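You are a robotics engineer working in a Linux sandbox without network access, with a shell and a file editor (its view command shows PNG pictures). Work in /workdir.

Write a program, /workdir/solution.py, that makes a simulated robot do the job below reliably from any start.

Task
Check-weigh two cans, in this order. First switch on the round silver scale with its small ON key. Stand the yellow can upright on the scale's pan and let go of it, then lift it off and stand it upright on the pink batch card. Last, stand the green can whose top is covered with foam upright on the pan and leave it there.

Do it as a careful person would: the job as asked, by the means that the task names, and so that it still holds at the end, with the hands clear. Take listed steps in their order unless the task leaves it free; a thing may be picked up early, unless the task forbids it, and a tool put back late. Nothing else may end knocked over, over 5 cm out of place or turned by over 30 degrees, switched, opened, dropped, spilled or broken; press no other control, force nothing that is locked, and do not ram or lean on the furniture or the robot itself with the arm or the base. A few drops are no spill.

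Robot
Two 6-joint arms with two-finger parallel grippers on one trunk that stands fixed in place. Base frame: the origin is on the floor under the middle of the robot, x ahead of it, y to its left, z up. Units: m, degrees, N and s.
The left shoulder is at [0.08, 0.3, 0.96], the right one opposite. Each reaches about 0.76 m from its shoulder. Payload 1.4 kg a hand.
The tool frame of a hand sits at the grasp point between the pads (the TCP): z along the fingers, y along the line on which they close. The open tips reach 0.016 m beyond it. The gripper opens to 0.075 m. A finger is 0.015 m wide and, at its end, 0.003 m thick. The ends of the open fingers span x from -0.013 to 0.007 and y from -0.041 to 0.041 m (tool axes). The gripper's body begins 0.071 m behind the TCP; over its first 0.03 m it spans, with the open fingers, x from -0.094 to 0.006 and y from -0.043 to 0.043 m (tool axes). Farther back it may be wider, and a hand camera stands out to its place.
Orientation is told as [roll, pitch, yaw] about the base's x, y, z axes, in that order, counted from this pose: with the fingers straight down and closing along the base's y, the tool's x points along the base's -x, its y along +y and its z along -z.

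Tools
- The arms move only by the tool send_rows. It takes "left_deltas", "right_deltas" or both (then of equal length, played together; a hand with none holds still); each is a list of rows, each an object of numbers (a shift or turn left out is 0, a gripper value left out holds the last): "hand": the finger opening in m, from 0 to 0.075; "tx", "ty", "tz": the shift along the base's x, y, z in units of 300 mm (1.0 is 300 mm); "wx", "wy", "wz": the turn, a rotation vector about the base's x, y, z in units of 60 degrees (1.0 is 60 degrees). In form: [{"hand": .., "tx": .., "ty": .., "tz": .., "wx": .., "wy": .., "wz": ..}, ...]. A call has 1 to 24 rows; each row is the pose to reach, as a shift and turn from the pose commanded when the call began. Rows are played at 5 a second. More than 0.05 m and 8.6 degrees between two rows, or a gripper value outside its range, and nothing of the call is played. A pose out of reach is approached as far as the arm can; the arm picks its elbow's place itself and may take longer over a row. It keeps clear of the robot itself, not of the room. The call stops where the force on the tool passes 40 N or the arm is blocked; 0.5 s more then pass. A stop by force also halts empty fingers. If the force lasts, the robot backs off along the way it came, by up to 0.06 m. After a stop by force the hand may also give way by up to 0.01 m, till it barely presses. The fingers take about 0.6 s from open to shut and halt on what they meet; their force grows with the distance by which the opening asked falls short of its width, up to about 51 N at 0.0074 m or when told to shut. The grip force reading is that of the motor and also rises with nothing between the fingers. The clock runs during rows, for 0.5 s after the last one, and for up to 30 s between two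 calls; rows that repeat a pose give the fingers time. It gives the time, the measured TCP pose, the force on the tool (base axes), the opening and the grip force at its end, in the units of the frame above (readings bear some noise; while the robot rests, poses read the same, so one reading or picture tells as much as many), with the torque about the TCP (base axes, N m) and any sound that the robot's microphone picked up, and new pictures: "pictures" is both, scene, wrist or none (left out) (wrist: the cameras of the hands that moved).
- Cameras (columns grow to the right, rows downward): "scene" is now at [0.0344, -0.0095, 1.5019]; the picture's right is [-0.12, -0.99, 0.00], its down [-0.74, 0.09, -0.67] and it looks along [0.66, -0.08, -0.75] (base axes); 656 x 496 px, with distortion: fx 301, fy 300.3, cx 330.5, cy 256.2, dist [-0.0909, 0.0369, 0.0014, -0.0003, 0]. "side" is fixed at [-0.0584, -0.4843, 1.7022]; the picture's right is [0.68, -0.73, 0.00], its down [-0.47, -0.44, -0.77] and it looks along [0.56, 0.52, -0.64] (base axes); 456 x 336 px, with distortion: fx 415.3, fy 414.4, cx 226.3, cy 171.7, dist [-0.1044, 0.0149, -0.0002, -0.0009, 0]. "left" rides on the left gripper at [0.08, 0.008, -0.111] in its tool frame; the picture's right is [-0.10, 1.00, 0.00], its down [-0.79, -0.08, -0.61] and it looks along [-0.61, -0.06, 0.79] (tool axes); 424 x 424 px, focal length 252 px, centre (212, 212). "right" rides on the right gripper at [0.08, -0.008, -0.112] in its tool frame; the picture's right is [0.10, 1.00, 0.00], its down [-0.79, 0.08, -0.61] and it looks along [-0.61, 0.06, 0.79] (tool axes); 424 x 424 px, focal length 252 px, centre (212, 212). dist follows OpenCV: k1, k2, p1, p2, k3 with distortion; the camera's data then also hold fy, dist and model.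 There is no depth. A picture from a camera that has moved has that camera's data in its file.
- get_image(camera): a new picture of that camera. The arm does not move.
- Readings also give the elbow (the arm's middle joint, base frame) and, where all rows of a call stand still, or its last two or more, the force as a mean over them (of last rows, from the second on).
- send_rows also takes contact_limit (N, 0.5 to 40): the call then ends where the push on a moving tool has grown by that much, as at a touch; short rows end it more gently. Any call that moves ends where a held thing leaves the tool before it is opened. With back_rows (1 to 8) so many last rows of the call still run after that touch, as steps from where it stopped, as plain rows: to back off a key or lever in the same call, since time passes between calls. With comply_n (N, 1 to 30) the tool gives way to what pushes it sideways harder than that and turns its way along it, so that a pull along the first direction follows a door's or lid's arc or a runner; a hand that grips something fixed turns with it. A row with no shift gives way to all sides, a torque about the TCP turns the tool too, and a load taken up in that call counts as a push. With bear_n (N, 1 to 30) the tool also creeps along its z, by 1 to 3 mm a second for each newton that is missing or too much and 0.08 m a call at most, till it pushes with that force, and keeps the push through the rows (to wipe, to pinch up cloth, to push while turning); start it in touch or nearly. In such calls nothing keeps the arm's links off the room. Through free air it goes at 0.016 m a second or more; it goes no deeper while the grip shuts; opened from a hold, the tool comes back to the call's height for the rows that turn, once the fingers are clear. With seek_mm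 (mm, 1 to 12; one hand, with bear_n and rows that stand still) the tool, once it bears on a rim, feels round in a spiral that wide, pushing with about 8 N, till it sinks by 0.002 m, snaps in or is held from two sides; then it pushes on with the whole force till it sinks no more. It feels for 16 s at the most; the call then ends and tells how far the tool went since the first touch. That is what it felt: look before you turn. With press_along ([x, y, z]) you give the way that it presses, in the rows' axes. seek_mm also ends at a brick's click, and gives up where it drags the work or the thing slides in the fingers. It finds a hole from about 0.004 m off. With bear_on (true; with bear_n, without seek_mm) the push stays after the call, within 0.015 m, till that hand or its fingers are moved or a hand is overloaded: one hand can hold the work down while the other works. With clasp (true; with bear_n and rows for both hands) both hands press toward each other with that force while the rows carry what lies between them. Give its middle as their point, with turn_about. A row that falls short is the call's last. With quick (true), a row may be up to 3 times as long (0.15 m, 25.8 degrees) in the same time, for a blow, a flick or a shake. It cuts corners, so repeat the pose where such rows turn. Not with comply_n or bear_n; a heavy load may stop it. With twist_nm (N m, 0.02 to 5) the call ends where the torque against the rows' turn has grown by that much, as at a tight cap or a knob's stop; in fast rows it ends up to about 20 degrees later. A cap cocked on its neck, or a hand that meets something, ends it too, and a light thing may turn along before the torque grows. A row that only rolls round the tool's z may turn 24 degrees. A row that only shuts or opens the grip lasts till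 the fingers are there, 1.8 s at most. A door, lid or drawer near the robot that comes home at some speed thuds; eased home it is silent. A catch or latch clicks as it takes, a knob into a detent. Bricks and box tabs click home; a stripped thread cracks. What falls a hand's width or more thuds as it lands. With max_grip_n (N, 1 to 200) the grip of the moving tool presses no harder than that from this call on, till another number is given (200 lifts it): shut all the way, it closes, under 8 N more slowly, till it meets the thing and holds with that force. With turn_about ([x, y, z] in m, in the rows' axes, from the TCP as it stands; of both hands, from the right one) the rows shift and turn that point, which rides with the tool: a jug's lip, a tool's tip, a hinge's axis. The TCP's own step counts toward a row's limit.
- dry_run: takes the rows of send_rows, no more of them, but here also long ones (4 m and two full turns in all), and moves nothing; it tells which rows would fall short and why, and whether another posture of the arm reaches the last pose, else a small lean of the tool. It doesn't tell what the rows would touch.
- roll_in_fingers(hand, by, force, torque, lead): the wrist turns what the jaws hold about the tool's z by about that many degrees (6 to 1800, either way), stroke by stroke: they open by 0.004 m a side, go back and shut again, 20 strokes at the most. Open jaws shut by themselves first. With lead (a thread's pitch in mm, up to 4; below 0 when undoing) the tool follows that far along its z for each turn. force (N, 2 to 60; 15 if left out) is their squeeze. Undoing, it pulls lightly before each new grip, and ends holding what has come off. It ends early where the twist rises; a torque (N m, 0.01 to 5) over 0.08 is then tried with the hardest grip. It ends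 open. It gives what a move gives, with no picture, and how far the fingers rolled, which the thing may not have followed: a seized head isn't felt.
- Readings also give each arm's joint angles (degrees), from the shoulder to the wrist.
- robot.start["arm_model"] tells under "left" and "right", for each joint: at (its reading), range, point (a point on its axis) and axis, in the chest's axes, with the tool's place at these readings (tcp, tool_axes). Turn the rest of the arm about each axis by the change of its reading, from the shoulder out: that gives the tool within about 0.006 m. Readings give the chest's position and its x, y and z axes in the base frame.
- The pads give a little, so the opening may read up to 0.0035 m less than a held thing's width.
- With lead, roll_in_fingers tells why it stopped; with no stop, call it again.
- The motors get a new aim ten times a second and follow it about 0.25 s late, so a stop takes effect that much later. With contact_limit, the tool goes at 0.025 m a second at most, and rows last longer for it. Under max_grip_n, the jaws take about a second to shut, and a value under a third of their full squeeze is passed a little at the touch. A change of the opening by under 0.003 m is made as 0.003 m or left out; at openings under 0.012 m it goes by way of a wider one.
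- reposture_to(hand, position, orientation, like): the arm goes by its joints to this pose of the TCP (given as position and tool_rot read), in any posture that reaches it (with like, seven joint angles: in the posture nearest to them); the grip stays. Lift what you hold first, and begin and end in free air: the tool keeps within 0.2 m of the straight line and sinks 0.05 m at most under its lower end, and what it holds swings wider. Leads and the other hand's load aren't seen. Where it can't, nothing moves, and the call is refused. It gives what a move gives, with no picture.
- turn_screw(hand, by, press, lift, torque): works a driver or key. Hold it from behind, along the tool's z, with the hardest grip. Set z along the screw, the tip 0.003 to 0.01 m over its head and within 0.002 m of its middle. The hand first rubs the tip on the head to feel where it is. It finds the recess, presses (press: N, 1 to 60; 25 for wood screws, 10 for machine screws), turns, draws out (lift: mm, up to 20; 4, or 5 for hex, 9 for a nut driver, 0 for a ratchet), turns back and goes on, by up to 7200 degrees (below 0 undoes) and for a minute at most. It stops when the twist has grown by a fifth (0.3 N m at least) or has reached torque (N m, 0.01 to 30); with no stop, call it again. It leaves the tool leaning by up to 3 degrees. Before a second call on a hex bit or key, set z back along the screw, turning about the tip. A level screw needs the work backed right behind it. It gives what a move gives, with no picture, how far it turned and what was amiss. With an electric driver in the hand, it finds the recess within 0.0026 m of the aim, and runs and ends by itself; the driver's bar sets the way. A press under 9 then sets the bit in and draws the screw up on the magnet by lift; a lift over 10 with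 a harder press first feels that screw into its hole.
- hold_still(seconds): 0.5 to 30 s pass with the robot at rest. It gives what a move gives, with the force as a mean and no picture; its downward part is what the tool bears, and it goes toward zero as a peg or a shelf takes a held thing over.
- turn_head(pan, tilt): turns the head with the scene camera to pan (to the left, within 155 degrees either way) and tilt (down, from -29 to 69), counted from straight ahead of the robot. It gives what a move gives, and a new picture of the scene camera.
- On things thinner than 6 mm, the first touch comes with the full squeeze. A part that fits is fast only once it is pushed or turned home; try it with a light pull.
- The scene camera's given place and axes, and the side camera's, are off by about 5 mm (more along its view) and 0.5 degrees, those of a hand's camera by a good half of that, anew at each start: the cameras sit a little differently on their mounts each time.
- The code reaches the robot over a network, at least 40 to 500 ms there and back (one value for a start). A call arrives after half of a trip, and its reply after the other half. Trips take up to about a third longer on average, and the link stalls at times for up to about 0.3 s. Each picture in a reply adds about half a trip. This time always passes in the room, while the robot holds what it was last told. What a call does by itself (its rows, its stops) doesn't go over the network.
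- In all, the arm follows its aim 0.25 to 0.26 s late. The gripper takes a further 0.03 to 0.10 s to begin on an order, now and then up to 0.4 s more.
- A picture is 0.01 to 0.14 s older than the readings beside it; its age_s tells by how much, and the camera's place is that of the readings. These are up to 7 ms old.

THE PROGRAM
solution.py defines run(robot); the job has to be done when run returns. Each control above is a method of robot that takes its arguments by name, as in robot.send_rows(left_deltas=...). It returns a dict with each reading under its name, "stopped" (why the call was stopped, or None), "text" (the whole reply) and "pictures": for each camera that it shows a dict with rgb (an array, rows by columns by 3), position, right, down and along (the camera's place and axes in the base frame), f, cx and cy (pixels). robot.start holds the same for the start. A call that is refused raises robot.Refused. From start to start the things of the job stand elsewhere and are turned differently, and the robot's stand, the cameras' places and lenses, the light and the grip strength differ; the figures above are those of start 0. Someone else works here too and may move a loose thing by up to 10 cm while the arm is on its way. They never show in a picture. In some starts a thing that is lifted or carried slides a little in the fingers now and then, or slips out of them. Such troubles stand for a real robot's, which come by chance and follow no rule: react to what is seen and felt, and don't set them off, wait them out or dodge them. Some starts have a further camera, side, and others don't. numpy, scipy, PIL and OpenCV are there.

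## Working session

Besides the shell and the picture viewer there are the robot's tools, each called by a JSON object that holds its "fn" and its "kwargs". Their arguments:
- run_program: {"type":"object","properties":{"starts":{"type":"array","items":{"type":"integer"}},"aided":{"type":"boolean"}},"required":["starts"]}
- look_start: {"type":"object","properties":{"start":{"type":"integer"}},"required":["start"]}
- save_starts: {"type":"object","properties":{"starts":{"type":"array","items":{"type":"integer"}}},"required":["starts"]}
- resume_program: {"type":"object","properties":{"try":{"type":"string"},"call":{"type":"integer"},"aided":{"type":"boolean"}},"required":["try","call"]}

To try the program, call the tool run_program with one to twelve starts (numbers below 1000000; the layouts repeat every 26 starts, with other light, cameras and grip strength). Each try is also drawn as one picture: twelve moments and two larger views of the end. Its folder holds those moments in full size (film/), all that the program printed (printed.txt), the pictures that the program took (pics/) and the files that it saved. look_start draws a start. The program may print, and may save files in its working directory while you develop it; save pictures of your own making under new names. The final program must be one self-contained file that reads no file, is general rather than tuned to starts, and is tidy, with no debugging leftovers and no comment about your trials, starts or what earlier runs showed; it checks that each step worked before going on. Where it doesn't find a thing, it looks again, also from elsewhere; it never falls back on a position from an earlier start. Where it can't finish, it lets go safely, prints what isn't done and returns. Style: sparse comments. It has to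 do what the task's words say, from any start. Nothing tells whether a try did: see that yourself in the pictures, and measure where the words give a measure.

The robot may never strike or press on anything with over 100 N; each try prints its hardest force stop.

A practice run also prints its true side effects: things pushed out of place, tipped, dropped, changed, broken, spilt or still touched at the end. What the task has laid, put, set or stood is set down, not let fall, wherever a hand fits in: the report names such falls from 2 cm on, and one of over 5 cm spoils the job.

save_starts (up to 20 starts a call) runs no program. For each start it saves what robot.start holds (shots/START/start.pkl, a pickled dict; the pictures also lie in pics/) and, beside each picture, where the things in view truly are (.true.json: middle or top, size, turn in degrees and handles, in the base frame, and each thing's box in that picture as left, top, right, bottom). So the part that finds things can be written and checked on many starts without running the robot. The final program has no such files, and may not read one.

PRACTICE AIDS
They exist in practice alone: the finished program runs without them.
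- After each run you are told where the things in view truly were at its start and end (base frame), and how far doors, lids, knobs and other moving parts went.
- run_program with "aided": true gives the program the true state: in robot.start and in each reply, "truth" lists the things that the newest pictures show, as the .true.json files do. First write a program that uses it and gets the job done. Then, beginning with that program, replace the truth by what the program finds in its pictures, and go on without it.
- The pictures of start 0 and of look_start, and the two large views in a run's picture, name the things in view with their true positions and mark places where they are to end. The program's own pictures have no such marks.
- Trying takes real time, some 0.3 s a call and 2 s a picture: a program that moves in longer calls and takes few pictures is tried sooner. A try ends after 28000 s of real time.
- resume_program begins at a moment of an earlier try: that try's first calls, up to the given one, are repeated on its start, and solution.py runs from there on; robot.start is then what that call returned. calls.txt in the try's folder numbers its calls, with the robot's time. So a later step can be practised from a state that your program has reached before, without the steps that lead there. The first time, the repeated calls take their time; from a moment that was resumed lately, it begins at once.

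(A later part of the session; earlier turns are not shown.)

```bash
cd /workdir && ls -la src dev && wc -l src/*.py && cat src/a_head.py src/b_kin.py src/c_plan.py src/d_arm.py
```

```text
dev:
total 26192
drwxr-xr-x 2 agent agent    4096 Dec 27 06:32 .
drwxr-xr-x 8 agent agent    4096 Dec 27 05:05 ..
-rw-r--r-- 1 agent agent    2558 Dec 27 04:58 an1.py
-rw-r--r-- 1 agent agent     505 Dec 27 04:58 an2.py
-rw-r--r-- 1 agent agent    1314 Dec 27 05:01 an3.py
-rw-r--r-- 1 agent agent     732 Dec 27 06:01 an4.py
-rw-r--r-- 1 agent agent    1833 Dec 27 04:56 base.py
-rwxr-xr-x 1 agent agent     126 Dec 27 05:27 build.sh
-rw-r--r-- 1 agent agent    1240 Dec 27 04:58 cam.py
-rw-r--r-- 1 agent agent    1421 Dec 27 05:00 col.py
-rw-r--r-- 1 agent agent    1484 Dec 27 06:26 d1.py
-rw-r--r-- 1 agent agent     671 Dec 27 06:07 d2.py
-rw-r--r-- 1 agent agent    1460 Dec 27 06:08 dbg.py
-rw-r--r-- 1 agent agent    1640 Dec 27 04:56 e1.py
-rw-r--r-- 1 agent agent    2902 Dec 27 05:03 e2.py
-rw-r--r-- 1 agent agent    1804 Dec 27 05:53 e3.py
-rw-r--r-- 1 agent agent     350 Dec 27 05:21 ed.py
-rw-r--r-- 1 agent agent     858 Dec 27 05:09 f1.py
-rw-r--r-- 1 agent agent    2339 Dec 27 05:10 f2.py
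-rw-r--r-- 1 agent agent    1596 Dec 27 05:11 f3.py
-rw-r--r-- 1 agent agent    1475 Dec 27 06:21 h1.py
-rw-r--r-- 1 agent agent    1217 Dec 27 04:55 k0.py
-rw-r--r-- 1 agent agent    1638 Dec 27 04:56 kin.py
-rw-r--r-- 1 agent agent    1015 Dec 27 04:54 lay.py
-rw-r--r-- 1 agent agent     947 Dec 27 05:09 lib.py
-rw-r--r-- 1 agent agent 3180854 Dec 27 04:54 m0.png
-rw-r--r-- 1 agent agent 3137832 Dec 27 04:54 m12.png
-rw-r--r-- 1 agent agent 3157524 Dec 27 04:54 m18.png
-rw-r--r-- 1 agent agent 3131774 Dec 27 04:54 m24.png
-rw-r--r-- 1 agent agent 3246887 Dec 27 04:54 m6.png
-rw-r--r-- 1 agent agent    2669 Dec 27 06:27 mock.py
-rw-r--r-- 1 agent agent    1005 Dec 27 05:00 ov.py
-rw-r--r-- 1 agent agent    1197 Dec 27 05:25 p1.py
-rw-r--r-- 1 agent agent     839 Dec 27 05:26 p2.py
-rwxr-xr-x 1 agent agent     202 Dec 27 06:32 s.sh
-rw-r--r-- 1 agent agent 2451397 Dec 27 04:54 sc_scene.png
-rw-r--r-- 1 agent agent 2771816 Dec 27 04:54 sc_side.png
-rw-r--r-- 1 agent agent     915 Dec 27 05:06 show.py
-rw-r--r-- 1 agent agent     756 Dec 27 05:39 sm.py
-rw-r--r-- 1 agent agent 3815837 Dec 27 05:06 t.png
-rw-r--r-- 1 agent agent     765 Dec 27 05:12 t1.py
-rw-r--r-- 1 agent agent     213 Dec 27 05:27 t10.py
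-rw-r--r-- 1 agent agent    1237 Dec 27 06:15 t11.py
-rw-r--r-- 1 agent agent 1700027 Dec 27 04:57 t2.png
-rw-r--r-- 1 agent agent     712 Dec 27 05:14 t2.py
-rw-r--r-- 1 agent agent    1374 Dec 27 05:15 t3.py
-rw-r--r-- 1 agent agent     409 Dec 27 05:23 t4.py
-rw-r--r-- 1 agent agent    1020 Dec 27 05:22 t5.py
-rw-r--r-- 1 agent agent     931 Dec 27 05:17 t6.py
-rw-r--r-- 1 agent agent    2505 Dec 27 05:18 t7.py
-rw-r--r-- 1 agent agent     957 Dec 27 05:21 t8.py
-rw-r--r-- 1 agent agent     460 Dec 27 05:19 t9.py
-rw-r--r-- 1 agent agent     407 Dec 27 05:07 v1.py
-rw-r--r-- 1 agent agent     690 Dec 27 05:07 v2.py
-rw-r--r-- 1 agent agent     264 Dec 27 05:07 v3.py
-rw-r--r-- 1 agent agent     758 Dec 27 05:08 v4.py
-rw-r--r-- 1 agent agent     432 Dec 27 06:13 v5.py
-rw-r--r-- 1 agent agent    1368 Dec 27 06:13 v6.py
-rw-r--r-- 1 agent agent     304 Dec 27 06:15 v7.py
-rw-r--r-- 1 agent agent     595 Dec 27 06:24 v8.py

src:
total 92
drwxr-xr-x 2 agent agent  4096 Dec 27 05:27 .
drwxr-xr-x 8 agent agent  4096 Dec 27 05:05 ..
-rw-r--r-- 1 agent agent  1303 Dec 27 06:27 a_head.py
-rw-r--r-- 1 agent agent  6442 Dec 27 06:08 b_kin.py
-rw-r--r-- 1 agent agent  1872 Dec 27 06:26 c_plan.py
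-rw-r--r-- 1 agent agent  5649 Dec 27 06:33 d_arm.py
-rw-r--r-- 1 agent agent  5227 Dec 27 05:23 e_view.py
-rw-r--r-- 1 agent agent 12985 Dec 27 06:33 f_find.py
-rw-r--r-- 1 agent agent  4914 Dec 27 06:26 g_hand.py
-rw-r--r-- 1 agent agent  5389 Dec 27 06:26 h_grasp.py
-rw-r--r-- 1 agent agent  7417 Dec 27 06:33 i_scene.py
-rw-r--r-- 1 agent agent 10134 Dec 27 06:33 j_job.py
   44 src/a_head.py
  125 src/b_kin.py
   43 src/c_plan.py
  109 src/d_arm.py
  102 src/e_view.py
  260 src/f_find.py
  103 src/g_hand.py
  111 src/h_grasp.py
  152 src/i_scene.py
  214 src/j_job.py
 1263 total
"""Check-weigh two cans: switch the scale on, weigh the yellow can and stand it on the
batch card, then leave the foam-topped green can on the pan.

The head camera finds the things; the hand cameras guide the last centimetres.
A hand pose is (x, y, z, heading, tilt from straight down, roll), in metres and degrees.
"""
from contextlib import suppress

import cv2
import numpy as np
from scipy import ndimage, optimize
from scipy.spatial.transform import Rotation, Slerp

UP = np.array([0.0, 0.0, 1.0])
SIDE = {"left": 1, "right": -1}

TABLE = 0.900
CAN_RADIUS, CAN_HEIGHT, LID_RADIUS, FOOT_RADIUS = 0.033, 0.157, 0.027, 0.024
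CARD_SIZE = np.array([0.127, 0.076])
PAN_RADIUS, PAN_HEIGHT = 0.063, 0.034
ON_KEY, KEY_RADIUS = np.array([0.078, -0.0357, 0.025]), 0.0078
DISPLAY, DISPLAY_HALF = np.array([0.0773, 0.0, 0.025]), np.array([0.008, 0.019, 0.0])
BODY, BODY_HALF = np.array([0.022, 0.0, 0.014]), np.array([0.0885, 0.0755, 0.0])
OPEN = 0.075
DROOP = 0.02  # a stretched arm hangs lower than it reads
CAN_WEIGHT, PRESS = 4.8, 6.0


class Failed(Exception):
    """A step could not be done."""


class Stopped(Exception):
    """A move ended early."""


def unit(degrees):
    a = np.radians(degrees)
    return np.stack([np.cos(a), np.sin(a), 0 * a], -1)


def dot(a, b):
    return (a * b).sum(-1)


# ---------------------------------------------------------------- arm geometry

UPPER_ARM, FOREARM, WRIST_LINK = 0.264, np.hypot(0.245, 0.06), 0.074
FOREARM_BEND = np.arctan2(0.06, 0.245)
WRIST_IN_TOOL = np.array([-0.044, 0.0, -0.1663])
JOINT_LOW = np.array([-140, -88, 2, -88, -88, -118])
JOINT_HIGH = np.array([140, 118, 175, 88, 88, 118])
STIFFNESS = np.array([80, 80, 10, 10, 10])  # N m/rad, from the shoulder's pitch outward
FRICTION = np.array([0.3, 0.3, 0.1, 0, 0])  # as a share of the load on each of these joints


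def shoulder(hand):
    return np.array([0.06, 0.3 * SIDE[hand], 0.96])


def axes_of(pose):
    """The tool's axes, as columns."""
    ahead, across = unit(pose[..., 3]), unit(pose[..., 3] + 90)
    tilt, roll = np.radians(pose[..., 4:5]), np.radians(pose[..., 5:6])
    z = np.sin(tilt) * ahead - np.cos(tilt) * UP
    x = np.cross(across, z)
    return np.stack([np.cos(roll) * x + np.sin(roll) * across,
                     np.cos(roll) * across - np.sin(roll) * x, z], -1)


def pose_of(position, axes):
    _, y, z = axes.T
    steep = z[2] < -0.98
    heading = np.degrees(np.arctan2(-y[0], y[1]) if steep else np.arctan2(z[1], z[0]))
    pose = np.r_[position, heading, np.degrees(np.arctan2(z @ unit(heading), -z[2])), 0.0]
    level = axes_of(pose)
    pose[5] = np.degrees(np.arctan2(-y @ level[:, 0], y @ level[:, 1]))
    return pose


class Posture:
    """Where the arm's joints are when its tool has these positions and axes."""

    def __init__(self, hand, position, axes):
        self.position, self.axes = position, axes
        self.wrist = position + axes @ WRIST_IN_TOOL
        offset = self.wrist - shoulder(hand)
        yaw = np.degrees(np.arctan2(offset[..., 1], offset[..., 0]))
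        out, self.across = unit(yaw), unit(yaw + 90)

        def along(angle):
            return np.sin(angle)[..., None] * out + np.cos(angle)[..., None] * UP

        pitch = np.arctan2(dot(axes[..., 2], out), axes[..., 2, 2]) % (2 * np.pi)
        self.back = along(pitch - np.pi / 2)
        self.cuff = self.wrist - WRIST_LINK * along(pitch)
        self.root = shoulder(hand) + 0.02 * out
        r, h = dot(self.cuff - self.root, out), (self.cuff - self.root)[..., 2]
        cosine = (r * r + h * h - UPPER_ARM ** 2 - FOREARM ** 2) / (2 * UPPER_ARM * FOREARM)
        bend = np.arccos(np.clip(cosine, -1, 1))
        lean = np.arctan2(r, h) - np.arctan2(FOREARM * np.sin(bend), UPPER_ARM + FOREARM * np.cos(bend))
        fore = lean + bend + FOREARM_BEND
        self.elbow = self.root + UPPER_ARM * along(lean)
        self.crook = self.elbow + 0.05 * along(fore - np.pi / 2)
        self.spare_reach = UPPER_ARM + FOREARM - np.hypot(r, h)
        self.angles = np.degrees(np.stack([
            np.radians(yaw), lean, bend + FOREARM_BEND, pitch - fore,
            np.arcsin(np.clip(dot(axes[..., 2], self.across), -1, 1)),
            np.arctan2(dot(axes[..., 1], self.back), -dot(axes[..., 0], self.back))], -1))

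    def balls(self, opening, skip=0):
        """Centres and radii of balls that cover the hand and the arm."""
        hand = hand_balls(opening)[skip:]
        links = [self.wrist + 0.07 * self.back, (self.wrist + self.cuff) / 2,
                 *(self.cuff + t * (self.crook - self.cuff) for t in (0, 0.25, 0.5, 0.75)),
                 self.elbow, 0.75 * self.elbow + 0.25 * self.root]
        centres = self.position[..., None, :] + hand[:, :3] @ np.swapaxes(self.axes, -1, -2)
        return (np.concatenate([centres, np.stack(links, -2)], -2),
                np.r_[hand[:, 3], 0.038, 0.036, 0.04, 0.038, 0.04, 0.044, 0.048, 0.04])

    def braced(self, loads):
        """The positions and axes to command so that the soft joints follow this path under
        these loads (N, downward) and the friction that the loads cause."""
        rising = np.zeros((len(loads), 5))
        for i, step in enumerate(np.diff(self.angles[:, 1:], axis=0)):
            rising[i + 1] = (rising[i] - step / 0.4).clip(-1, 1)
        give = (loads[:, None] + np.abs(loads[:, None]) * FRICTION * rising) / STIFFNESS
        joints = [(self.root, self.across), (self.elbow, self.across), (self.cuff, self.across),
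                  (self.wrist, self.back), (self.wrist, self.axes[..., 2])]
        position, axes = self.position, self.axes
        for (point, axis), share in reversed(list(zip(joints, give.T))):
            lever = np.cross(axis, self.position - point)[:, 2]
            turn = Rotation.from_rotvec(axis * (lever * share)[:, None])
            position, axes = point + turn.apply(position - point), turn.as_matrix() @ axes
        return position, axes


def hand_balls(opening):
    """Balls (x, y, z, radius) in the tool frame; the first four cover the fingers' ends."""
    w = opening / 2
    pairs = [(-0.003, w + 0.002, 0.007, 0.010), (-0.006, w + 0.005, -0.015, 0.013),
             (-0.010, w + 0.009, -0.040, 0.017), (-0.010, w + 0.012, -0.066, 0.019),
             (-0.045, w + 0.008, -0.064, 0.022), (-0.077, w + 0.010, -0.074, 0.020),
             (-0.012, 0.026, -0.087, 0.022), (-0.045, 0.026, -0.087, 0.022),
             (-0.076, 0.026, -0.087, 0.022)]
    singles = [(-0.044, 0, -0.115, 0.032), (-0.044, 0, -0.14, 0.032), (-0.044, 0, -0.166, 0.034),
               (0.005, 0, -0.125, 0.011), (0.03, 0, -0.123, 0.011), (0.055, 0, -0.12, 0.011),
               (0.086, 0, -0.119, 0.021)]
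    return np.array([(x, s * y, z, r) for x, y, z, r in pairs for s in (-1, 1)] + singles)


def gaps(centres, radii, posts):
    """Least distance from the balls to upright cylinders (x, y, radius, top)."""
    posts = np.asarray(posts, np.float32)
    c = centres.astype(np.float32)[..., None, :]
    aside = np.hypot(c[..., 0] - posts[:, 0], c[..., 1] - posts[:, 1]) - posts[:, 2]
    above = c[..., 2] - posts[:, 3]
    gap = np.hypot(aside.clip(0), above.clip(0)) + np.maximum(aside, above).clip(None, 0)
    return (gap.min(-1) - radii).min(-1)


def slack(hand, poses, posts, opening=OPEN, skip=0):
    """How much the arm has to spare at these poses, in room, reach and joint range (m)."""
    arm = Posture(hand, poses[..., :3], axes_of(poses))
    centres, radii = arm.balls(opening, skip)
    room = np.minimum(gaps(centres, radii, posts), (centres[..., 2] - radii).min(-1) - TABLE + 0.008)
    joints = np.minimum(arm.angles - JOINT_LOW, JOINT_HIGH - arm.angles).min(-1)
    return np.minimum(room, np.minimum(arm.spare_reach + 0.008, 0.005 * joints))


# ---------------------------------------------------------------- paths

ROOMY = 0.04
PER_DEGREE = np.array([1, 1, 1, 0.0025, 0.0025, 0.002])


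def lengths(path):
    return np.linalg.norm(np.diff(path, axis=-2) * PER_DEGREE, axis=-1)


def subdivide(corners, parts):
    t = np.arange(parts)[:, None] / parts
    legs = corners[..., :-1, None, :] * (1 - t) + corners[..., 1:, None, :] * t
    return np.concatenate([legs.reshape(*corners.shape[:-2], -1, corners.shape[-1]), corners[..., -1:, :]], -2)


def route(start, goal, spare, spread, toll=None):
    """A short path that keeps spare(poses) large, and its least spare away from its ends."""
    ends = spare(np.array([start, goal]))

    def rate(corners, parts=9):
        paths = subdivide(corners, parts)
        room, steps = spare(paths), lengths(paths)
        tight = ((ROOMY - room).clip(0) / 0.012) ** 3 + (toll(paths) if toll else 0)
        cost = (steps * (1 + (tight[:, 1:] + tight[:, :-1]) / 2)).sum(1)
        return cost + 40 * (min(ends.min(), 0.02) - room.min(1)).clip(0), room.min(1)

    rng = np.random.default_rng(0)
    pool = np.linspace(start, goal, 5)[None]
    cost, least = rate(pool)
    if cost[0] < 1.3 * lengths(pool).sum():
        return pool[0, [0, -1]], least[0]
    for count, scale in [(400, 1), (200, 0.6), (150, 0.4), (150, 0.3), (100, 0.2), (100, 0.15),
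                         (100, 0.1), (100, 0.07)]:
        fresh = pool[rng.integers(len(pool), size=count)]
        noise = rng.normal(size=(count, 3, 6)) * rng.integers(2, size=(count, 3, 1))
        fresh[:, 1:-1] += scale * spread * (0.7 * noise + 0.7 * rng.normal(size=(count, 1, 6)))
        pool, cost = np.concatenate([pool, fresh]), np.r_[cost, rate(fresh)[0]]
        best = np.argsort(cost)[:max(3, int(14 * scale))]
        pool, cost = pool[best], cost[best]
    return pool[0], rate(pool[:1], 30)[1][0]


# ---------------------------------------------------------------- moving an arm

class Arm:
    """One arm: its readings, the pose last commanded, and moves along paths."""

    def __init__(self, robot, hand):
        self.robot, self.hand = robot, hand
        self.read(robot.start)
        self.aim, self.shut, self.clicks = (self.position, self.axes), False, 0
        self.camera = HandCamera(robot.start["pictures"][hand], self.position, self.axes)

    @property
    def holding(self):
        return self.shut and self.opening > 0.05

    def read(self, reply):
        rot = Rotation.from_euler("xyz", reply[self.hand + "_tool_rot"], degrees=True)
        self.position = np.array(reply[self.hand + "_position"])
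        self.axes = rot.as_matrix() * [-1, 1, -1]
        self.pose = pose_of(self.position, self.axes)
        self.posture = Posture(self.hand, self.position, self.axes)
        self.opening = reply[self.hand + "_gripper_width"]
        self.reply = reply

    def send(self, positions, axes, opening=None, **options):
        """Command these poses in turn; raises Stopped if the call ends early."""
        turns = Rotation.from_matrix(axes @ self.aim[1].T).as_rotvec(degrees=True)
        rows = [dict(zip(("tx", "ty", "tz", "wx", "wy", "wz"), row))
                for row in np.c_[(positions - self.aim[0]) / 0.3, turns / 60].tolist()]
        if opening is not None:
            rows = [dict(row, hand=opening) for row in rows]
        self.read(self.robot.send_rows(**{self.hand + "_deltas": rows}, **options))
        self.aim = positions[-1], axes[-1]
        self.clicks += self.reply["text"].count("click")
        LOG(self, rows)
        if self.reply["stopped"] or "out of reach" in self.reply["text"]:
            self.aim = self.position, self.axes
            raise Stopped(self.reply["stopped"] or "out of reach")

    def commands(self, path, loads, keep_lead):
        """How long the commanded way is up to each pose of a path that begins at the tool, and the
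        commands at any such lengths. What the command now leads the tool by is kept or faded out."""
        positions, axes = Posture(self.hand, path[:, :3], axes_of(path)).braced(loads)
        share = np.linspace(1, keep_lead, len(path))[:, None]
        positions = positions + share * (self.aim[0] - positions[0])
        lead_turn = Rotation.from_matrix(self.aim[1] @ axes[0].T).as_rotvec()
        turned = Rotation.from_rotvec(share * lead_turn) * Rotation.from_matrix(axes)
        steps = np.maximum(np.linalg.norm(np.diff(positions, axis=0), axis=1),
                           0.34 * (turned[1:] * turned[:-1].inv()).magnitude())
        run = np.r_[0, np.cumsum(steps + 1e-9)]

        def rows(at):
            at = at.clip(0, run[-1])
            return (np.stack([np.interp(at, run, column) for column in positions.T], -1),
                    Slerp(run, turned)(at).as_matrix())

        return run, rows

    def follow(self, corners, speed=0.15, keep_lead=True):
        """Go along the corners, bearing no load."""
        path = subdivide(np.array([self.pose, *corners]), 40)
        run, rows = self.commands(path, np.zeros(len(path)), keep_lead)
        count = int(np.ceil(run[-1] / (speed / 5) * 1.25))
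        for chunk in np.array_split(np.arange(count), int(np.ceil(count / 23))):
            t = np.r_[np.arange(1, len(chunk) + 1) / len(chunk), 1]
            eased = t - 0.04 * np.sin(2 * np.pi * t)
            self.send(*rows((chunk[0] + len(chunk) * eased) / count * run[-1]))

    def stroke(self, corners, loads, keep_lead, **options):
        """Go along the corners, braced for their loads, in one call that begins and ends
        without a load: at the end of a call, a braced arm would be taken for a blocked one."""
        path = subdivide(np.array([self.pose, *corners]), 40)
        run, rows = self.commands(path, subdivide(np.r_[0, loads][:, None], 40)[:, 0], keep_lead)
        ends, counts = run[::40], np.ones(len(corners), int)
        while counts.sum() < 24:
            counts[np.argmax(np.diff(ends) / counts)] += 1
        if (np.diff(ends) / counts).max() > 0.0049:
            options["quick"] = True
        SAY('   stroke', counts, (np.diff(ends)*1000).round())
        self.send(*rows(np.interp(np.arange(1, 25), np.r_[0, np.cumsum(counts)], ends)), **options)

    def relax(self):
        """Bring the command to the tool, so that it presses on nothing."""
        self.follow([self.pose], 0.04, keep_lead=False)

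    def settle(self, pose, aside=0.002, height=0.004, tries=3):
        """Correct the command until the tool reads at the pose."""
        for _ in range(tries):
            miss = pose - self.pose
            if np.hypot(*miss[:2]) < aside and abs(miss[2]) < height and np.abs(miss[3:]).max() < 2:
                break
            self.follow([self.pose + 0.8 * miss], 0.06)

    def grip(self, opening, rows=3):
        self.shut = opening == 0
        self.send(*(np.array([part] * rows) for part in self.aim), opening)

    def look(self):
        picture = KEEP(self.robot.get_image(camera=self.hand), self.hand, arm=self)["pictures"][self.hand]
        return self.camera.view(picture, self.opening)

    def travel(self, goal, posts):
        """Take the empty hand to the goal, round the posts."""
        posts = posts + np.array([0, 0, 0, DROOP])
        path, least = route(self.pose, goal, lambda p: slack(self.hand, p, posts, self.opening),
                            np.array([0.06, 0.06, 0.06, 20, 12, 15]))
        SAY(self.hand, 'travel', goal.round(3), 'least', round(float(least), 3), len(path))
        self.follow(path[1:], keep_lead=False)
```

```bash
cd /workdir && cat src/e_view.py src/f_find.py src/g_hand.py
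```

```text
# ---------------------------------------------------------------- pictures

def search(score, start, spread, first=2000, size=80, rounds=45):
    """The best parameters near start, and their score, by differential evolution."""
    rng = np.random.default_rng(0)
    pool = start + spread * rng.uniform(-1, 1, (first, len(start)))
    value = score(pool)
    best = np.argsort(-value)[:size]
    pool, value = pool[best], value[best]
    for turn in range(rounds):
        leaders = np.argsort(-value)[rng.integers(max(3, size // 2 - turn), size=size)]
        a, b = pool[rng.integers(size, size=(2, size))]
        fresh = pool[leaders] + rng.uniform(0.1, 0.8, (size, 1)) * (a - b)
        fresh_value = score(fresh)
        better = fresh_value > value
        pool[better], value[better] = fresh[better], fresh_value[better]
    return pool[value.argmax()], value.max()


def sample(image, pixels):
    flat = pixels.reshape(-1, 2).astype(np.float32)
    rows = np.resize(flat, (len(flat) // 512 + 1, 512, 2))
    found = cv2.remap(image, rows, None, cv2.INTER_LINEAR).reshape(-1, *image.shape[2:])
    return found[:len(flat)].reshape(pixels.shape[:-1] + image.shape[2:])


def polyline(corners, parts):
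    """Points along the legs between the corners, and the legs' directions."""
    corners = np.asarray(corners, float)
    legs = np.repeat(np.diff(corners, axis=0), parts, 0)
    t = np.concatenate([(np.arange(n) + 0.5) / n for n in np.broadcast_to(parts, len(corners) - 1)])
    points = np.repeat(corners[:-1], parts, 0) + t[:, None] * legs
    return points, legs / np.linalg.norm(legs, axis=1, keepdims=True)


def placed(points, parameters):
    """Points turned about the origin and shifted, for rows of (x, y, z, rotation vector)."""
    turns = Rotation.from_rotvec(parameters[:, 3:], degrees=True).as_matrix()
    return points @ turns.transpose(0, 2, 1) + parameters[:, None, :3]


class View:
    """A picture and its camera. Colours are logs: brightness, red/green and blue/green."""

    def __init__(self, picture):
        self.position = np.array(picture["position"], float)
        self.axes = np.array([picture[key] for key in ("right", "down", "along")], float)
        self.focal = picture["f"], picture.get("fy", picture["f"])
        self.centre = picture["cx"], picture["cy"]
        self.dist = [float(k) for k in picture.get("dist", np.zeros(5))]
        self.rgb = rgb = cv2.GaussianBlur(picture["rgb"].astype(np.float32), (0, 0), 0.7)
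        red, green, blue = np.log(rgb + 4).transpose(2, 0, 1)
        self.colour = np.dstack([(red + green + blue) / 3, red - green, blue - green])
        grey = (np.abs(self.colour[..., 1:]).max(-1) < 0.25) & (rgb.max(-1) < 240) & (rgb.min(-1) > 25)
        self.colour -= np.median(self.colour[grey], 0) if grey.any() else 0
        self.colour[rgb.min(-1) > 232, 1:] = 0
        self.exposed = (rgb.max(-1) < 247).astype(np.float32)
        self.clear = np.ones(rgb.shape[:2], np.float32)
        self.slopes = {}

    def pixels(self, points):
        local = (points - self.position).astype(np.float32) @ self.axes.T.astype(np.float32)
        depth = local[..., 2].clip(0.01)
        x, y = local[..., 0] / depth, local[..., 1] / depth
        if any(self.dist):
            k1, k2, p1, p2, _ = self.dist
            r = np.minimum(x * x + y * y, 3)
            k = 1 + r * (k1 + k2 * r)
            x, y = (x * k + 2 * p1 * x * y + p2 * (r + 2 * x * x),
                    y * k + 2 * p2 * x * y + p1 * (r + 2 * y * y))
        return np.stack([self.focal[0] * x + self.centre[0], self.focal[1] * y + self.centre[1]], -1)

    def at(self, image, points):
        return sample(image, self.pixels(points))

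    def hide(self, centres, radii):
        """Leave the picture behind these balls out of account."""
        depths = (centres - self.position) @ self.axes[2]
        for pixel, radius, depth in zip(self.pixels(centres), radii, depths):
            if depth > 0.05 and np.abs(pixel).max() < 2000:
                size = self.focal[0] * radius / depth
                cv2.circle(self.clear, tuple(int(p) for p in pixel), int(size + 1), 0, -1)

    def across(self, points, ahead):
        """Pixels of points on a curve, and its normals there, from points just ahead on it."""
        pixels = self.pixels(points)
        step = self.pixels(ahead) - pixels
        step /= np.hypot(step[..., :1], step[..., 1:]) + 1e-9
        return pixels, step[..., ::-1] * np.float32([1, -1])

    def edges(self, pixels, normals, blur=1.0, full=0.06):
        """How clearly an edge runs through each pixel, from 0 to 1."""
        if blur not in self.slopes:
            smooth = cv2.GaussianBlur(self.colour * np.float32([0.7, 1, 1]), (0, 0), blur)
            gx, gy = (cv2.Sobel(smooth, -1, *order, scale=blur / 8) for order in ((1, 0), (0, 1)))
            self.slopes[blur] = np.dstack([dot(gx, gx), dot(gx, gy), dot(gy, gy)])
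        xx, xy, yy = np.moveaxis(sample(self.slopes[blur], pixels), -1, 0)
        nx, ny = normals[..., 0], normals[..., 1]
        normal = (xx * nx * nx + 2 * xy * nx * ny + yy * ny * ny).clip(0)
        strength = np.sqrt((normal - 3 * (xx + yy - normal)).clip(0))
        return strength / (strength + full)

# ---------------------------------------------------------------- finding things

def ramp(value, low, high):
    return ((value - low) / (high - low)).clip(0, 1)


def paint(view, name):
    """How much each pixel looks like the named colour, from 0 to 1."""
    light, red, blue = np.moveaxis(view.colour, -1, 0)
    if name == "yellow":
        return ramp(-blue - 2.2 * red.clip(0.05), 0.08, 0.26) * ramp(red, -0.08, -0.02)
    if name == "blue":
        return ramp(blue - red, 0.42, 0.62) * ramp(blue, 0.22, 0.32)
    if name == "purple":
        return ramp(red, 0.03, 0.1) * ramp(blue - 0.6 * red, -0.07, 0) * ramp(light, 0.4, 0)
    if name == "pink":
        return ramp(red, 0.07, 0.16) * ramp(blue - 0.15 * red, -0.02, 0.03) * ramp(light, -0.4, -0.1)
    if name == "green":
        return ramp(red, -0.05, -0.11) * ramp(blue, 0.03, -0.01) * ramp(blue, -0.2, -0.12) * view.exposed
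    cream = ramp(blue, -0.015, -0.045) * ramp(blue, -0.2, -0.14) * ramp(red, 0.09, 0.05) * view.exposed
    if name == "foam":
        grain = cv2.medianBlur(np.abs(light - cv2.GaussianBlur(light, (0, 0), 2)), 5)
        return cream * ramp(grain, 0.02, 0.04)
    return cream


def ring(radius, height, angles):
    return np.asarray(radius)[..., None] * unit(angles) + np.asarray(height)[..., None] * UP


def seen_mean(values, seen):
    """The mean over the points in sight; with few of them it tends to zero."""
    return dot(values, seen) / (seen.sum(-1) + 0.15 * seen.shape[-1]) * 1.15


class CanModel:
    """Rates places of a can in one picture; a place is the middle of the can's foot."""

    def __init__(self, view, colour, close_up=False):
        self.view = view
        names = ["yellow", "blue"] if colour == "yellow" else ["green", "purple", "foam" if close_up else "cream"]
        paints = [paint(view, name) for name in names]
        self.own = np.max(paints, 0)
        if close_up:
            self.own = cv2.morphologyEx(cv2.medianBlur(self.own, 3), cv2.MORPH_CLOSE, np.ones((9, 9)))
        self.maps = np.dstack([paints[0], self.own, view.clear])

    def facing(self, feet):
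        towards = self.view.position - feet
        return (np.degrees(np.arctan2(towards[:, 1], towards[:, 0]))[:, None],
                np.degrees(np.arccos(CAN_RADIUS / np.hypot(*towards[:, :2].T).clip(0.04)))[:, None])

    def colours(self, feet):
        """The share of the can's colours on its side, less that beside it."""
        bearing, half = self.facing(feet)
        turn, height = (a.ravel() for a in np.meshgrid(np.linspace(-0.75, 0.75, 5),
                                                       np.linspace(0.02, 0.135, 6)))
        side = feet[:, None] + ring(CAN_RADIUS, height, bearing + half * turn)
        main, own, seen = np.moveaxis(self.view.at(self.maps, side), -1, 0)
        beside = feet[:, None] + ring(0.043, height[::2], bearing + half * np.resize([1, -1], 15))
        spill = self.view.at(self.own, beside).mean(1)
        return seen_mean(own, seen) * ramp(seen_mean(main, seen), 0, 0.1) - 0.4 * spill

    def outline(self, feet):
        """Points round the can's outline, and points just ahead of them."""
        bearing, half = self.facing(feet)
        heights, arc = np.linspace(0.012, 0.14, 16), np.linspace(-60, 60, 8)
        top = 180 - arc if self.view.position[2] > feet[0, 2] + 0.2 else arc
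        return [np.concatenate([ring(CAN_RADIUS, heights + step / 1000, bearing + half),
                                ring(CAN_RADIUS, heights - step / 1000, bearing - half),
                                ring(LID_RADIUS + 0.001, CAN_HEIGHT,
                                     bearing + top + step * np.sign(top[0])),
                                ring(CAN_RADIUS - 0.002, 0.004, bearing + arc + step)], 1)
                for step in (0, 2)]

    def edges(self, feet, leans=None, blur=1.0, fill=0.15, spill=0.3):
        points, ahead = (p if leans is None else p @ leans for p in self.outline(feet))
        pixels, normals = self.view.across(feet[:, None] + points, feet[:, None] + ahead)
        outside, inside = (sample(self.own, pixels + way * 2.5 * blur * normals) for way in (-1, 1))
        clarity = 0.7 * self.view.edges(pixels, normals, blur) + fill * inside - spill * outside
        return seen_mean(clarity, sample(self.view.clear, pixels))


def foam(view, feet):
    """How creamy the tops of cans at these places are, from 0 to 1; bare lids are neutral."""
    top = feet[:, None] + ring(np.resize([0.008, 0.018], 18), CAN_HEIGHT, np.arange(0, 360, 20.0))
    cream = paint(view, "cream") * ramp(view.colour[..., 1], -0.06, -0.03)
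    return seen_mean(view.at(cream, top), view.at(view.clear * view.exposed, top))


def grid(middle, within, step):
    """Places on a level square."""
    x, y = (np.arange(m - w, m + w, step) for m, w in zip(middle, np.broadcast_to(within, 2)))
    return np.stack(np.meshgrid(x, y, middle[2]), -1).reshape(-1, 3)


def peaks(places, value, least, most):
    """The best places, no nearer to each other than two cans can stand."""
    value, found = value.copy(), []
    while value.max() > least and len(found) < most:
        found.append(places[value.argmax()])
        value[np.linalg.norm(places - found[-1], axis=1) < 0.056] = 0
    return found


def find_can(view, colour, middle, within):
    """The yellow or the foam-topped green can in a head picture: its foot, and a score."""
    model, feet = CanModel(view, colour), grid(middle, within, 0.007)

    def topped(places):
        return ramp(foam(view, places), 0.3, 0.7) if colour == "green" else np.ones(len(places))

    def rate(xy):
        places = np.c_[xy, np.full(len(xy), middle[2])]
        return model.edges(places) + 0.3 * model.colours(places)

    best = None, 0.0
    for first in peaks(feet, model.colours(feet) * topped(feet), 0.25, 3):
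        xy, score = search(rate, first[:2], np.array([0.025, 0.015]), 400, 20, 14)
        foot = np.r_[xy, middle[2]]
        if score > best[1] and topped(foot[None])[0] > 0.5:
            best = foot, score
    return best


def mask_can(view, foot):
    view.hide(foot + np.linspace(0.02, 0.14, 8)[:, None] * UP, np.full(8, CAN_RADIUS + 0.001))


def find_lids(view, middle, within):
    """The feet of green cans with bare lids, also where they hide each other's sides."""
    model, feet = CanModel(view, "green"), grid(middle, within, 0.004)
    bearing, _ = model.facing(feet)
    green = model.maps[..., 0]
    collar = view.at(green, feet[:, None] + ring(0.031, 0.143, bearing + np.linspace(-70, 70, 7))).mean(1)
    feet, collar = feet[collar > 0.3], collar[collar > 0.3]
    if not len(feet):
        return []
    angles = np.arange(0, 360, 18.0)
    lid = view.at(green, feet[:, None] + ring(0.02, CAN_HEIGHT, angles)).mean(1)
    rim = view.edges(*view.across(*(feet[:, None] + ring(LID_RADIUS, CAN_HEIGHT, angles + step)
                                    for step in (0, 2)))).mean(1)
    return peaks(feet, rim * collar * (1 - 2 * lid), 0.2, 12)


def flat(points, parameters):
    """Points turned about the vertical and shifted, for rows of (x, y, yaw)."""
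    ahead, across = unit(parameters[:, 2:]), unit(parameters[:, 2:] + 90)
    shift = np.c_[parameters[:, :2], 0 * parameters[:, 0]][:, None]
    return shift + points[:, :1] * ahead + points[:, 1:2] * across + points[:, 2:] * UP


def on_key(scale):
    return flat(ON_KEY[None] + TABLE * UP, scale[None])[0, 0]


def blobs(view, image, middle, within):
    """The strongest patches of an image, as places on the table near the middle."""
    x, y = np.meshgrid(*(m + np.arange(-within - 0.1, within + 0.1, 0.003) for m in middle[:2]))
    level = view.at(image, np.dstack([x, y, 0 * x + TABLE]))
    level = cv2.GaussianBlur(level, (0, 0), 5) - cv2.GaussianBlur(level, (0, 0), 15)
    tops = (level == ndimage.maximum_filter(level, 9)) & (level > 0.12)
    tops &= np.hypot(x - middle[0], y - middle[1]) < within
    return np.c_[x[tops], y[tops]][np.argsort(-level[tops])[:3]]


def find_board(view, middle):
    """How far ahead the wooden board at the back of the table begins."""
    _, red, blue = np.moveaxis(view.colour, -1, 0)
    wood = ramp(red, 0.14, 0.2) * ramp(blue, -0.1, -0.18)
    x, y = np.meshgrid(middle[0] + np.arange(0, 0.4, 0.003), middle[1] + np.arange(-0.1, 0.4, 0.02))
    hits = view.at(wood, np.dstack([x, y, 0 * x + TABLE])) > 0.5
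    return np.median(np.where(hits, x, x.max()).min(1))


def find_card(view, pan, known):
    """The pink card in a head picture: (x, y, yaw), and the share of it that shows.
    A partly hidden card keeps its known place as long as the picture agrees with that."""
    pink = paint(view, "pink")
    evidence = (pink - 0.3) * np.maximum(view.clear, pink)
    x, y = np.meshgrid(np.linspace(-0.48, 0.48, 25), np.linspace(-0.467, 0.467, 15))
    sheet = np.c_[np.c_[x.ravel(), y.ravel()] * CARD_SIZE, np.full(x.size, TABLE + 0.002)]

    def rate(places):
        return view.at(evidence, flat(sheet, places)).mean(1)

    patches = blobs(view, pink, pan, 0.45) if known is None else blobs(view, pink, known, 0.16)
    fits = [search(rate, np.r_[xy, 0], np.array([0.055, 0.055, 90]), 800, 30, 20) for xy in patches]
    if not fits:
        return None, 0.0
    card, score = max(fits, key=lambda fit: fit[1])
    if known is not None and score < 0.62 and rate(known[None])[0] > score - 0.06:
        card = known
    return card, view.at(pink, flat(sheet, card[None])).mean()


def circle(centre, radius, count):
    angles = np.arange(count) * 360 / count
    return centre + radius * unit(angles), unit(angles + 90)


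def rectangle(centre, half):
    return polyline(centre + half * [[1, 1, 0], [-1, 1, 0], [-1, -1, 0], [1, -1, 0], [1, 1, 0]], [3, 5, 3, 5])


class ScaleModel:
    """Rates poses of the scale. Its frame stands on the table under the pan, x to the display."""

    def __init__(self, view):
        self.view = view
        self.greenness = -view.colour[..., 1] - view.colour[..., 2]
        keys = [ON_KEY, ON_KEY * [1, -1, 1]]
        curves = [circle(PAN_HEIGHT * UP, PAN_RADIUS, 32), rectangle(DISPLAY, DISPLAY_HALF),
                  *(circle(key, KEY_RADIUS, 8) for key in keys)]
        points, directions = (np.concatenate(part) for part in zip(*curves))
        patches = [rectangle(DISPLAY, DISPLAY_HALF + [d, d, 0]) for d in (-0.003, 0.003)]
        patches += [circle(key, radius, 4) for radius in (0.004, 0.012) for key in keys]
        self.points = np.concatenate([points, points + 0.001 * directions, *(p for p, _ in patches)])

    def rate(self, points, blur=1.0):
        view, light = self.view, self.view.colour[..., 0]
        curve, ahead, glass, frame, keys, round_keys = np.split(points, [64, 128, 144, 160, 168], 1)
        pixels, normals = view.across(curve, ahead)
        edges = seen_mean(view.edges(pixels, normals, blur), sample(view.clear, pixels))
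        green = ramp(view.at(self.greenness, glass) - view.at(self.greenness, frame), 0, 0.12)
        dark = ramp(view.at(light, round_keys) - view.at(light, keys), 0, 0.4)
        return (edges + 0.3 * seen_mean(green, view.at(view.clear, glass))
                + 0.15 * seen_mean(dark, view.at(view.clear, keys)))


def find_scale(view, middle, within):
    """The scale, with nothing on its pan, in a head picture: (x, y, yaw), and a score."""
    model, places = ScaleModel(view), grid(middle, within, 0.004)
    light, red, blue = np.moveaxis(view.colour, -1, 0)
    rough = np.abs(cv2.GaussianBlur(light, (0, 0), 1) - cv2.GaussianBlur(light, (0, 0), 2))
    plain = ramp(np.maximum(np.abs(red - 0.02), np.abs(blue)), 0.11, 0.06) * ramp(rough, 0.06, 0.015)
    table = np.maximum(ramp(blue - red, 0.06, 0.14) * ramp(red, -0.02, -0.06), 1 - view.exposed)
    angles = np.arange(0, 360, 15.0)
    disc, round_it = ring(np.resize([0.02, 0.045, 0.045], 24), PAN_HEIGHT, angles), ring(0.125, 0.0, angles)
    body = [unit(angles + step) * BODY_HALF + BODY + TABLE * UP for step in (0, 1)]
    places = places[view.at(cv2.blur(plain, (9, 9)), places + PAN_HEIGHT * UP) > 0.4]
    if not len(places):
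        return None, 0.0

    def setting(where):
        return view.at(plain, where[:, None] + disc).mean(1) * ramp(
            view.at(table, where[:, None] + round_it).mean(1), -0.3, 0.3)

    def rate(p):
        outline = view.edges(*view.across(*(flat(points, p) for points in body)), blur=1.5).mean(1)
        return (model.rate(flat(model.points + TABLE * UP, p)) + 0.5 * outline
                + 0.5 * setting(np.c_[p[:, :2], np.full(len(p), TABLE)]) - 0.5)

    rim = [places[:, None] + ring(PAN_RADIUS, PAN_HEIGHT, angles + step) for step in (0, 1)]
    pixels, normals = view.across(*rim)
    value = seen_mean(view.edges(pixels, normals), sample(view.clear, pixels)) * setting(places)
    fits = [search(rate, np.r_[place[:2], 0], np.array([0.008, 0.008, 180]), 2500, 40, 20)
            for place in peaks(places, value, 0.08, 5)]
    return max(fits, key=lambda fit: fit[1], default=(None, 0.0))

# ---------------------------------------------------------------- the hand cameras

FINGER = np.array([(-0.035, 0, -0.03), (-0.011, 0, 0.009), (0.0075, 0, 0.012), (0.0075, 0.002, 0.012),
                   (0.0084, 0.006, -0.0155), (0.007, 0.02, -0.045), (0.007, 0.025, -0.06),
                   (-0.06, 0, -0.06)])


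class HandCamera:
    """A hand's camera. The fingers in its pictures tell where it really sits."""

    def __init__(self, picture, position, axes):
        view = View(picture)
        self.place, self.axes = (view.position - position) @ axes, view.axes @ axes
        self.shift, self.sureness = np.zeros(3), 0.0

    def view(self, picture, opening):
        """The picture with the gripper masked out."""
        view = View(picture)
        axes = view.axes.T @ self.axes
        position = view.position - axes @ self.place
        if opening > 0.06:
            self.calibrate(view, position, axes, opening)
        view.position -= axes @ self.shift
        for side in (1, -1):
            finger = view.pixels(position + (FINGER + [0, opening / 2, 0]) * [1, side, 1] @ axes.T)
            cv2.fillPoly(view.clear, [finger.round().astype(np.int32)], 0)
        view.clear[280:] = 0
        view.clear = cv2.erode(view.clear, np.ones((7, 7)))
        return view

    def calibrate(self, view, position, axes, opening):
        points, directions = polyline(FINGER[:6] + [0, opening / 2, 0], [8, 2, 2, 7, 7])
        points, directions = (np.r_[p, p * [1, -1, 1]] for p in (points, directions))
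        outward = 1.5 * np.repeat([1, -1], len(points) // 2)[:, None]

        def rate(shifts):
            moved = position + (points + shifts[:, None]) @ axes.T
            pixels, normals = view.across(moved, moved + 0.002 * directions @ axes.T)
            outside, inside = (sample(view.colour[..., 0], pixels + way * outward * normals)
                               for way in (1, -1))
            return np.tanh((outside - inside) / 0.6).mean(1) - 0.01 * dot(shifts, shifts) / 0.005 ** 2

        shift, sureness = search(rate, np.zeros(3), np.full(3, 0.009), 1500, 30, 25)
        if sureness > max(0.5, self.sureness):
            self.shift, self.sureness = shift, sureness


def measure_scale(view, scale, within):
    """The scale as the hand sees it: its ON key, the ink on its display, and a score."""
    model = ScaleModel(view)

    def from_key(points):
        return flat(points - ON_KEY, scale[None] * [0, 0, 1])[0]

    key, points = on_key(scale), from_key(model.points)
    spread = np.array([within, within, 0.015, 5, 5, 6])

    def rate(blur):
        return lambda p: model.rate(key + placed(points, p), blur) - 0.012 * dot(p / spread, p / spread)

    rough, _ = search(rate(2.5), np.zeros(6), spread, 5000, 100, 30)
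    pose, score = search(rate(1.0), rough, np.array([0.005, 0.005, 0.005, 3, 3, 3]), 1000, 60, 40)
    glass = from_key(grid(DISPLAY, [0.0052, 0.0142], 0.0005))
    return key + pose[:3], ink(view, (key + placed(glass, pose[None])).reshape(57, 21, 3)), score


def ink(view, glass):
    """How strongly digits stand out on the display; None where glare or a finger hides it."""
    light = cv2.GaussianBlur(view.at(view.colour[..., 0], glass), (0, 0), 0.8)
    strokes = np.percentile(cv2.morphologyEx(light, cv2.MORPH_BLACKHAT, np.ones((9, 1))), 88)
    glare = np.median(view.at(view.rgb, glass).min(-1)) > 205 and strokes < 0.03
    return None if glare or view.at(view.clear, glass).mean() < 0.97 else strokes


def measure_can(view, colour, foot, within):
    """The can as the hand sees it: the middle of its top, its axis, and a score."""
    model, pivot = CanModel(view, colour, close_up=True), 0.1 * UP
    feet = grid(foot, within, 0.006)
    feet = feet[np.linalg.norm((feet - view.position)[:, :2], axis=1) > 0.07]
    spread = np.array([0.02, 0.02, 0.03, 7, 7])

    def posed(p):
        leans = Rotation.from_rotvec(np.c_[p[:, 3:], 0 * p[:, 0]], degrees=True).as_matrix().transpose(0, 2, 1)
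        return p[:, :3] + pivot - pivot @ leans, leans

    def rate(blur):
        def score(p):
            places, leans = posed(p)
            odd = (p[:, 2:] - [foot[2], 0, 0]) / spread[2:]
            astray = ramp(np.linalg.norm(p[:, :2] - foot[:2], axis=1), 0.012, 0.04)
            return (model.edges(places, leans, blur, 0.25, 0.75) + 0.2 * model.colours(places)
                    - 0.02 * dot(odd, odd) - 0.06 * astray)
        return score

    nearness = 0.1 / np.linalg.norm((feet - view.position)[:, :2], axis=1)
    fits = []
    for first in [foot, *peaks(feet, (model.colours(feet) - 0.3) * nearness, 0, 2)]:
        rough, _ = search(rate(2.5), np.r_[first, 0, 0], spread, 4000, 80, 20)
        fits.append(search(rate(1.2), rough, 0.35 * spread, 1500, 60, 35))
    pose, score = max(fits, key=lambda fit: fit[1])
    (place,), (lean,) = posed(pose[None])
    return place + CAN_HEIGHT * lean[2], lean[2], score
```

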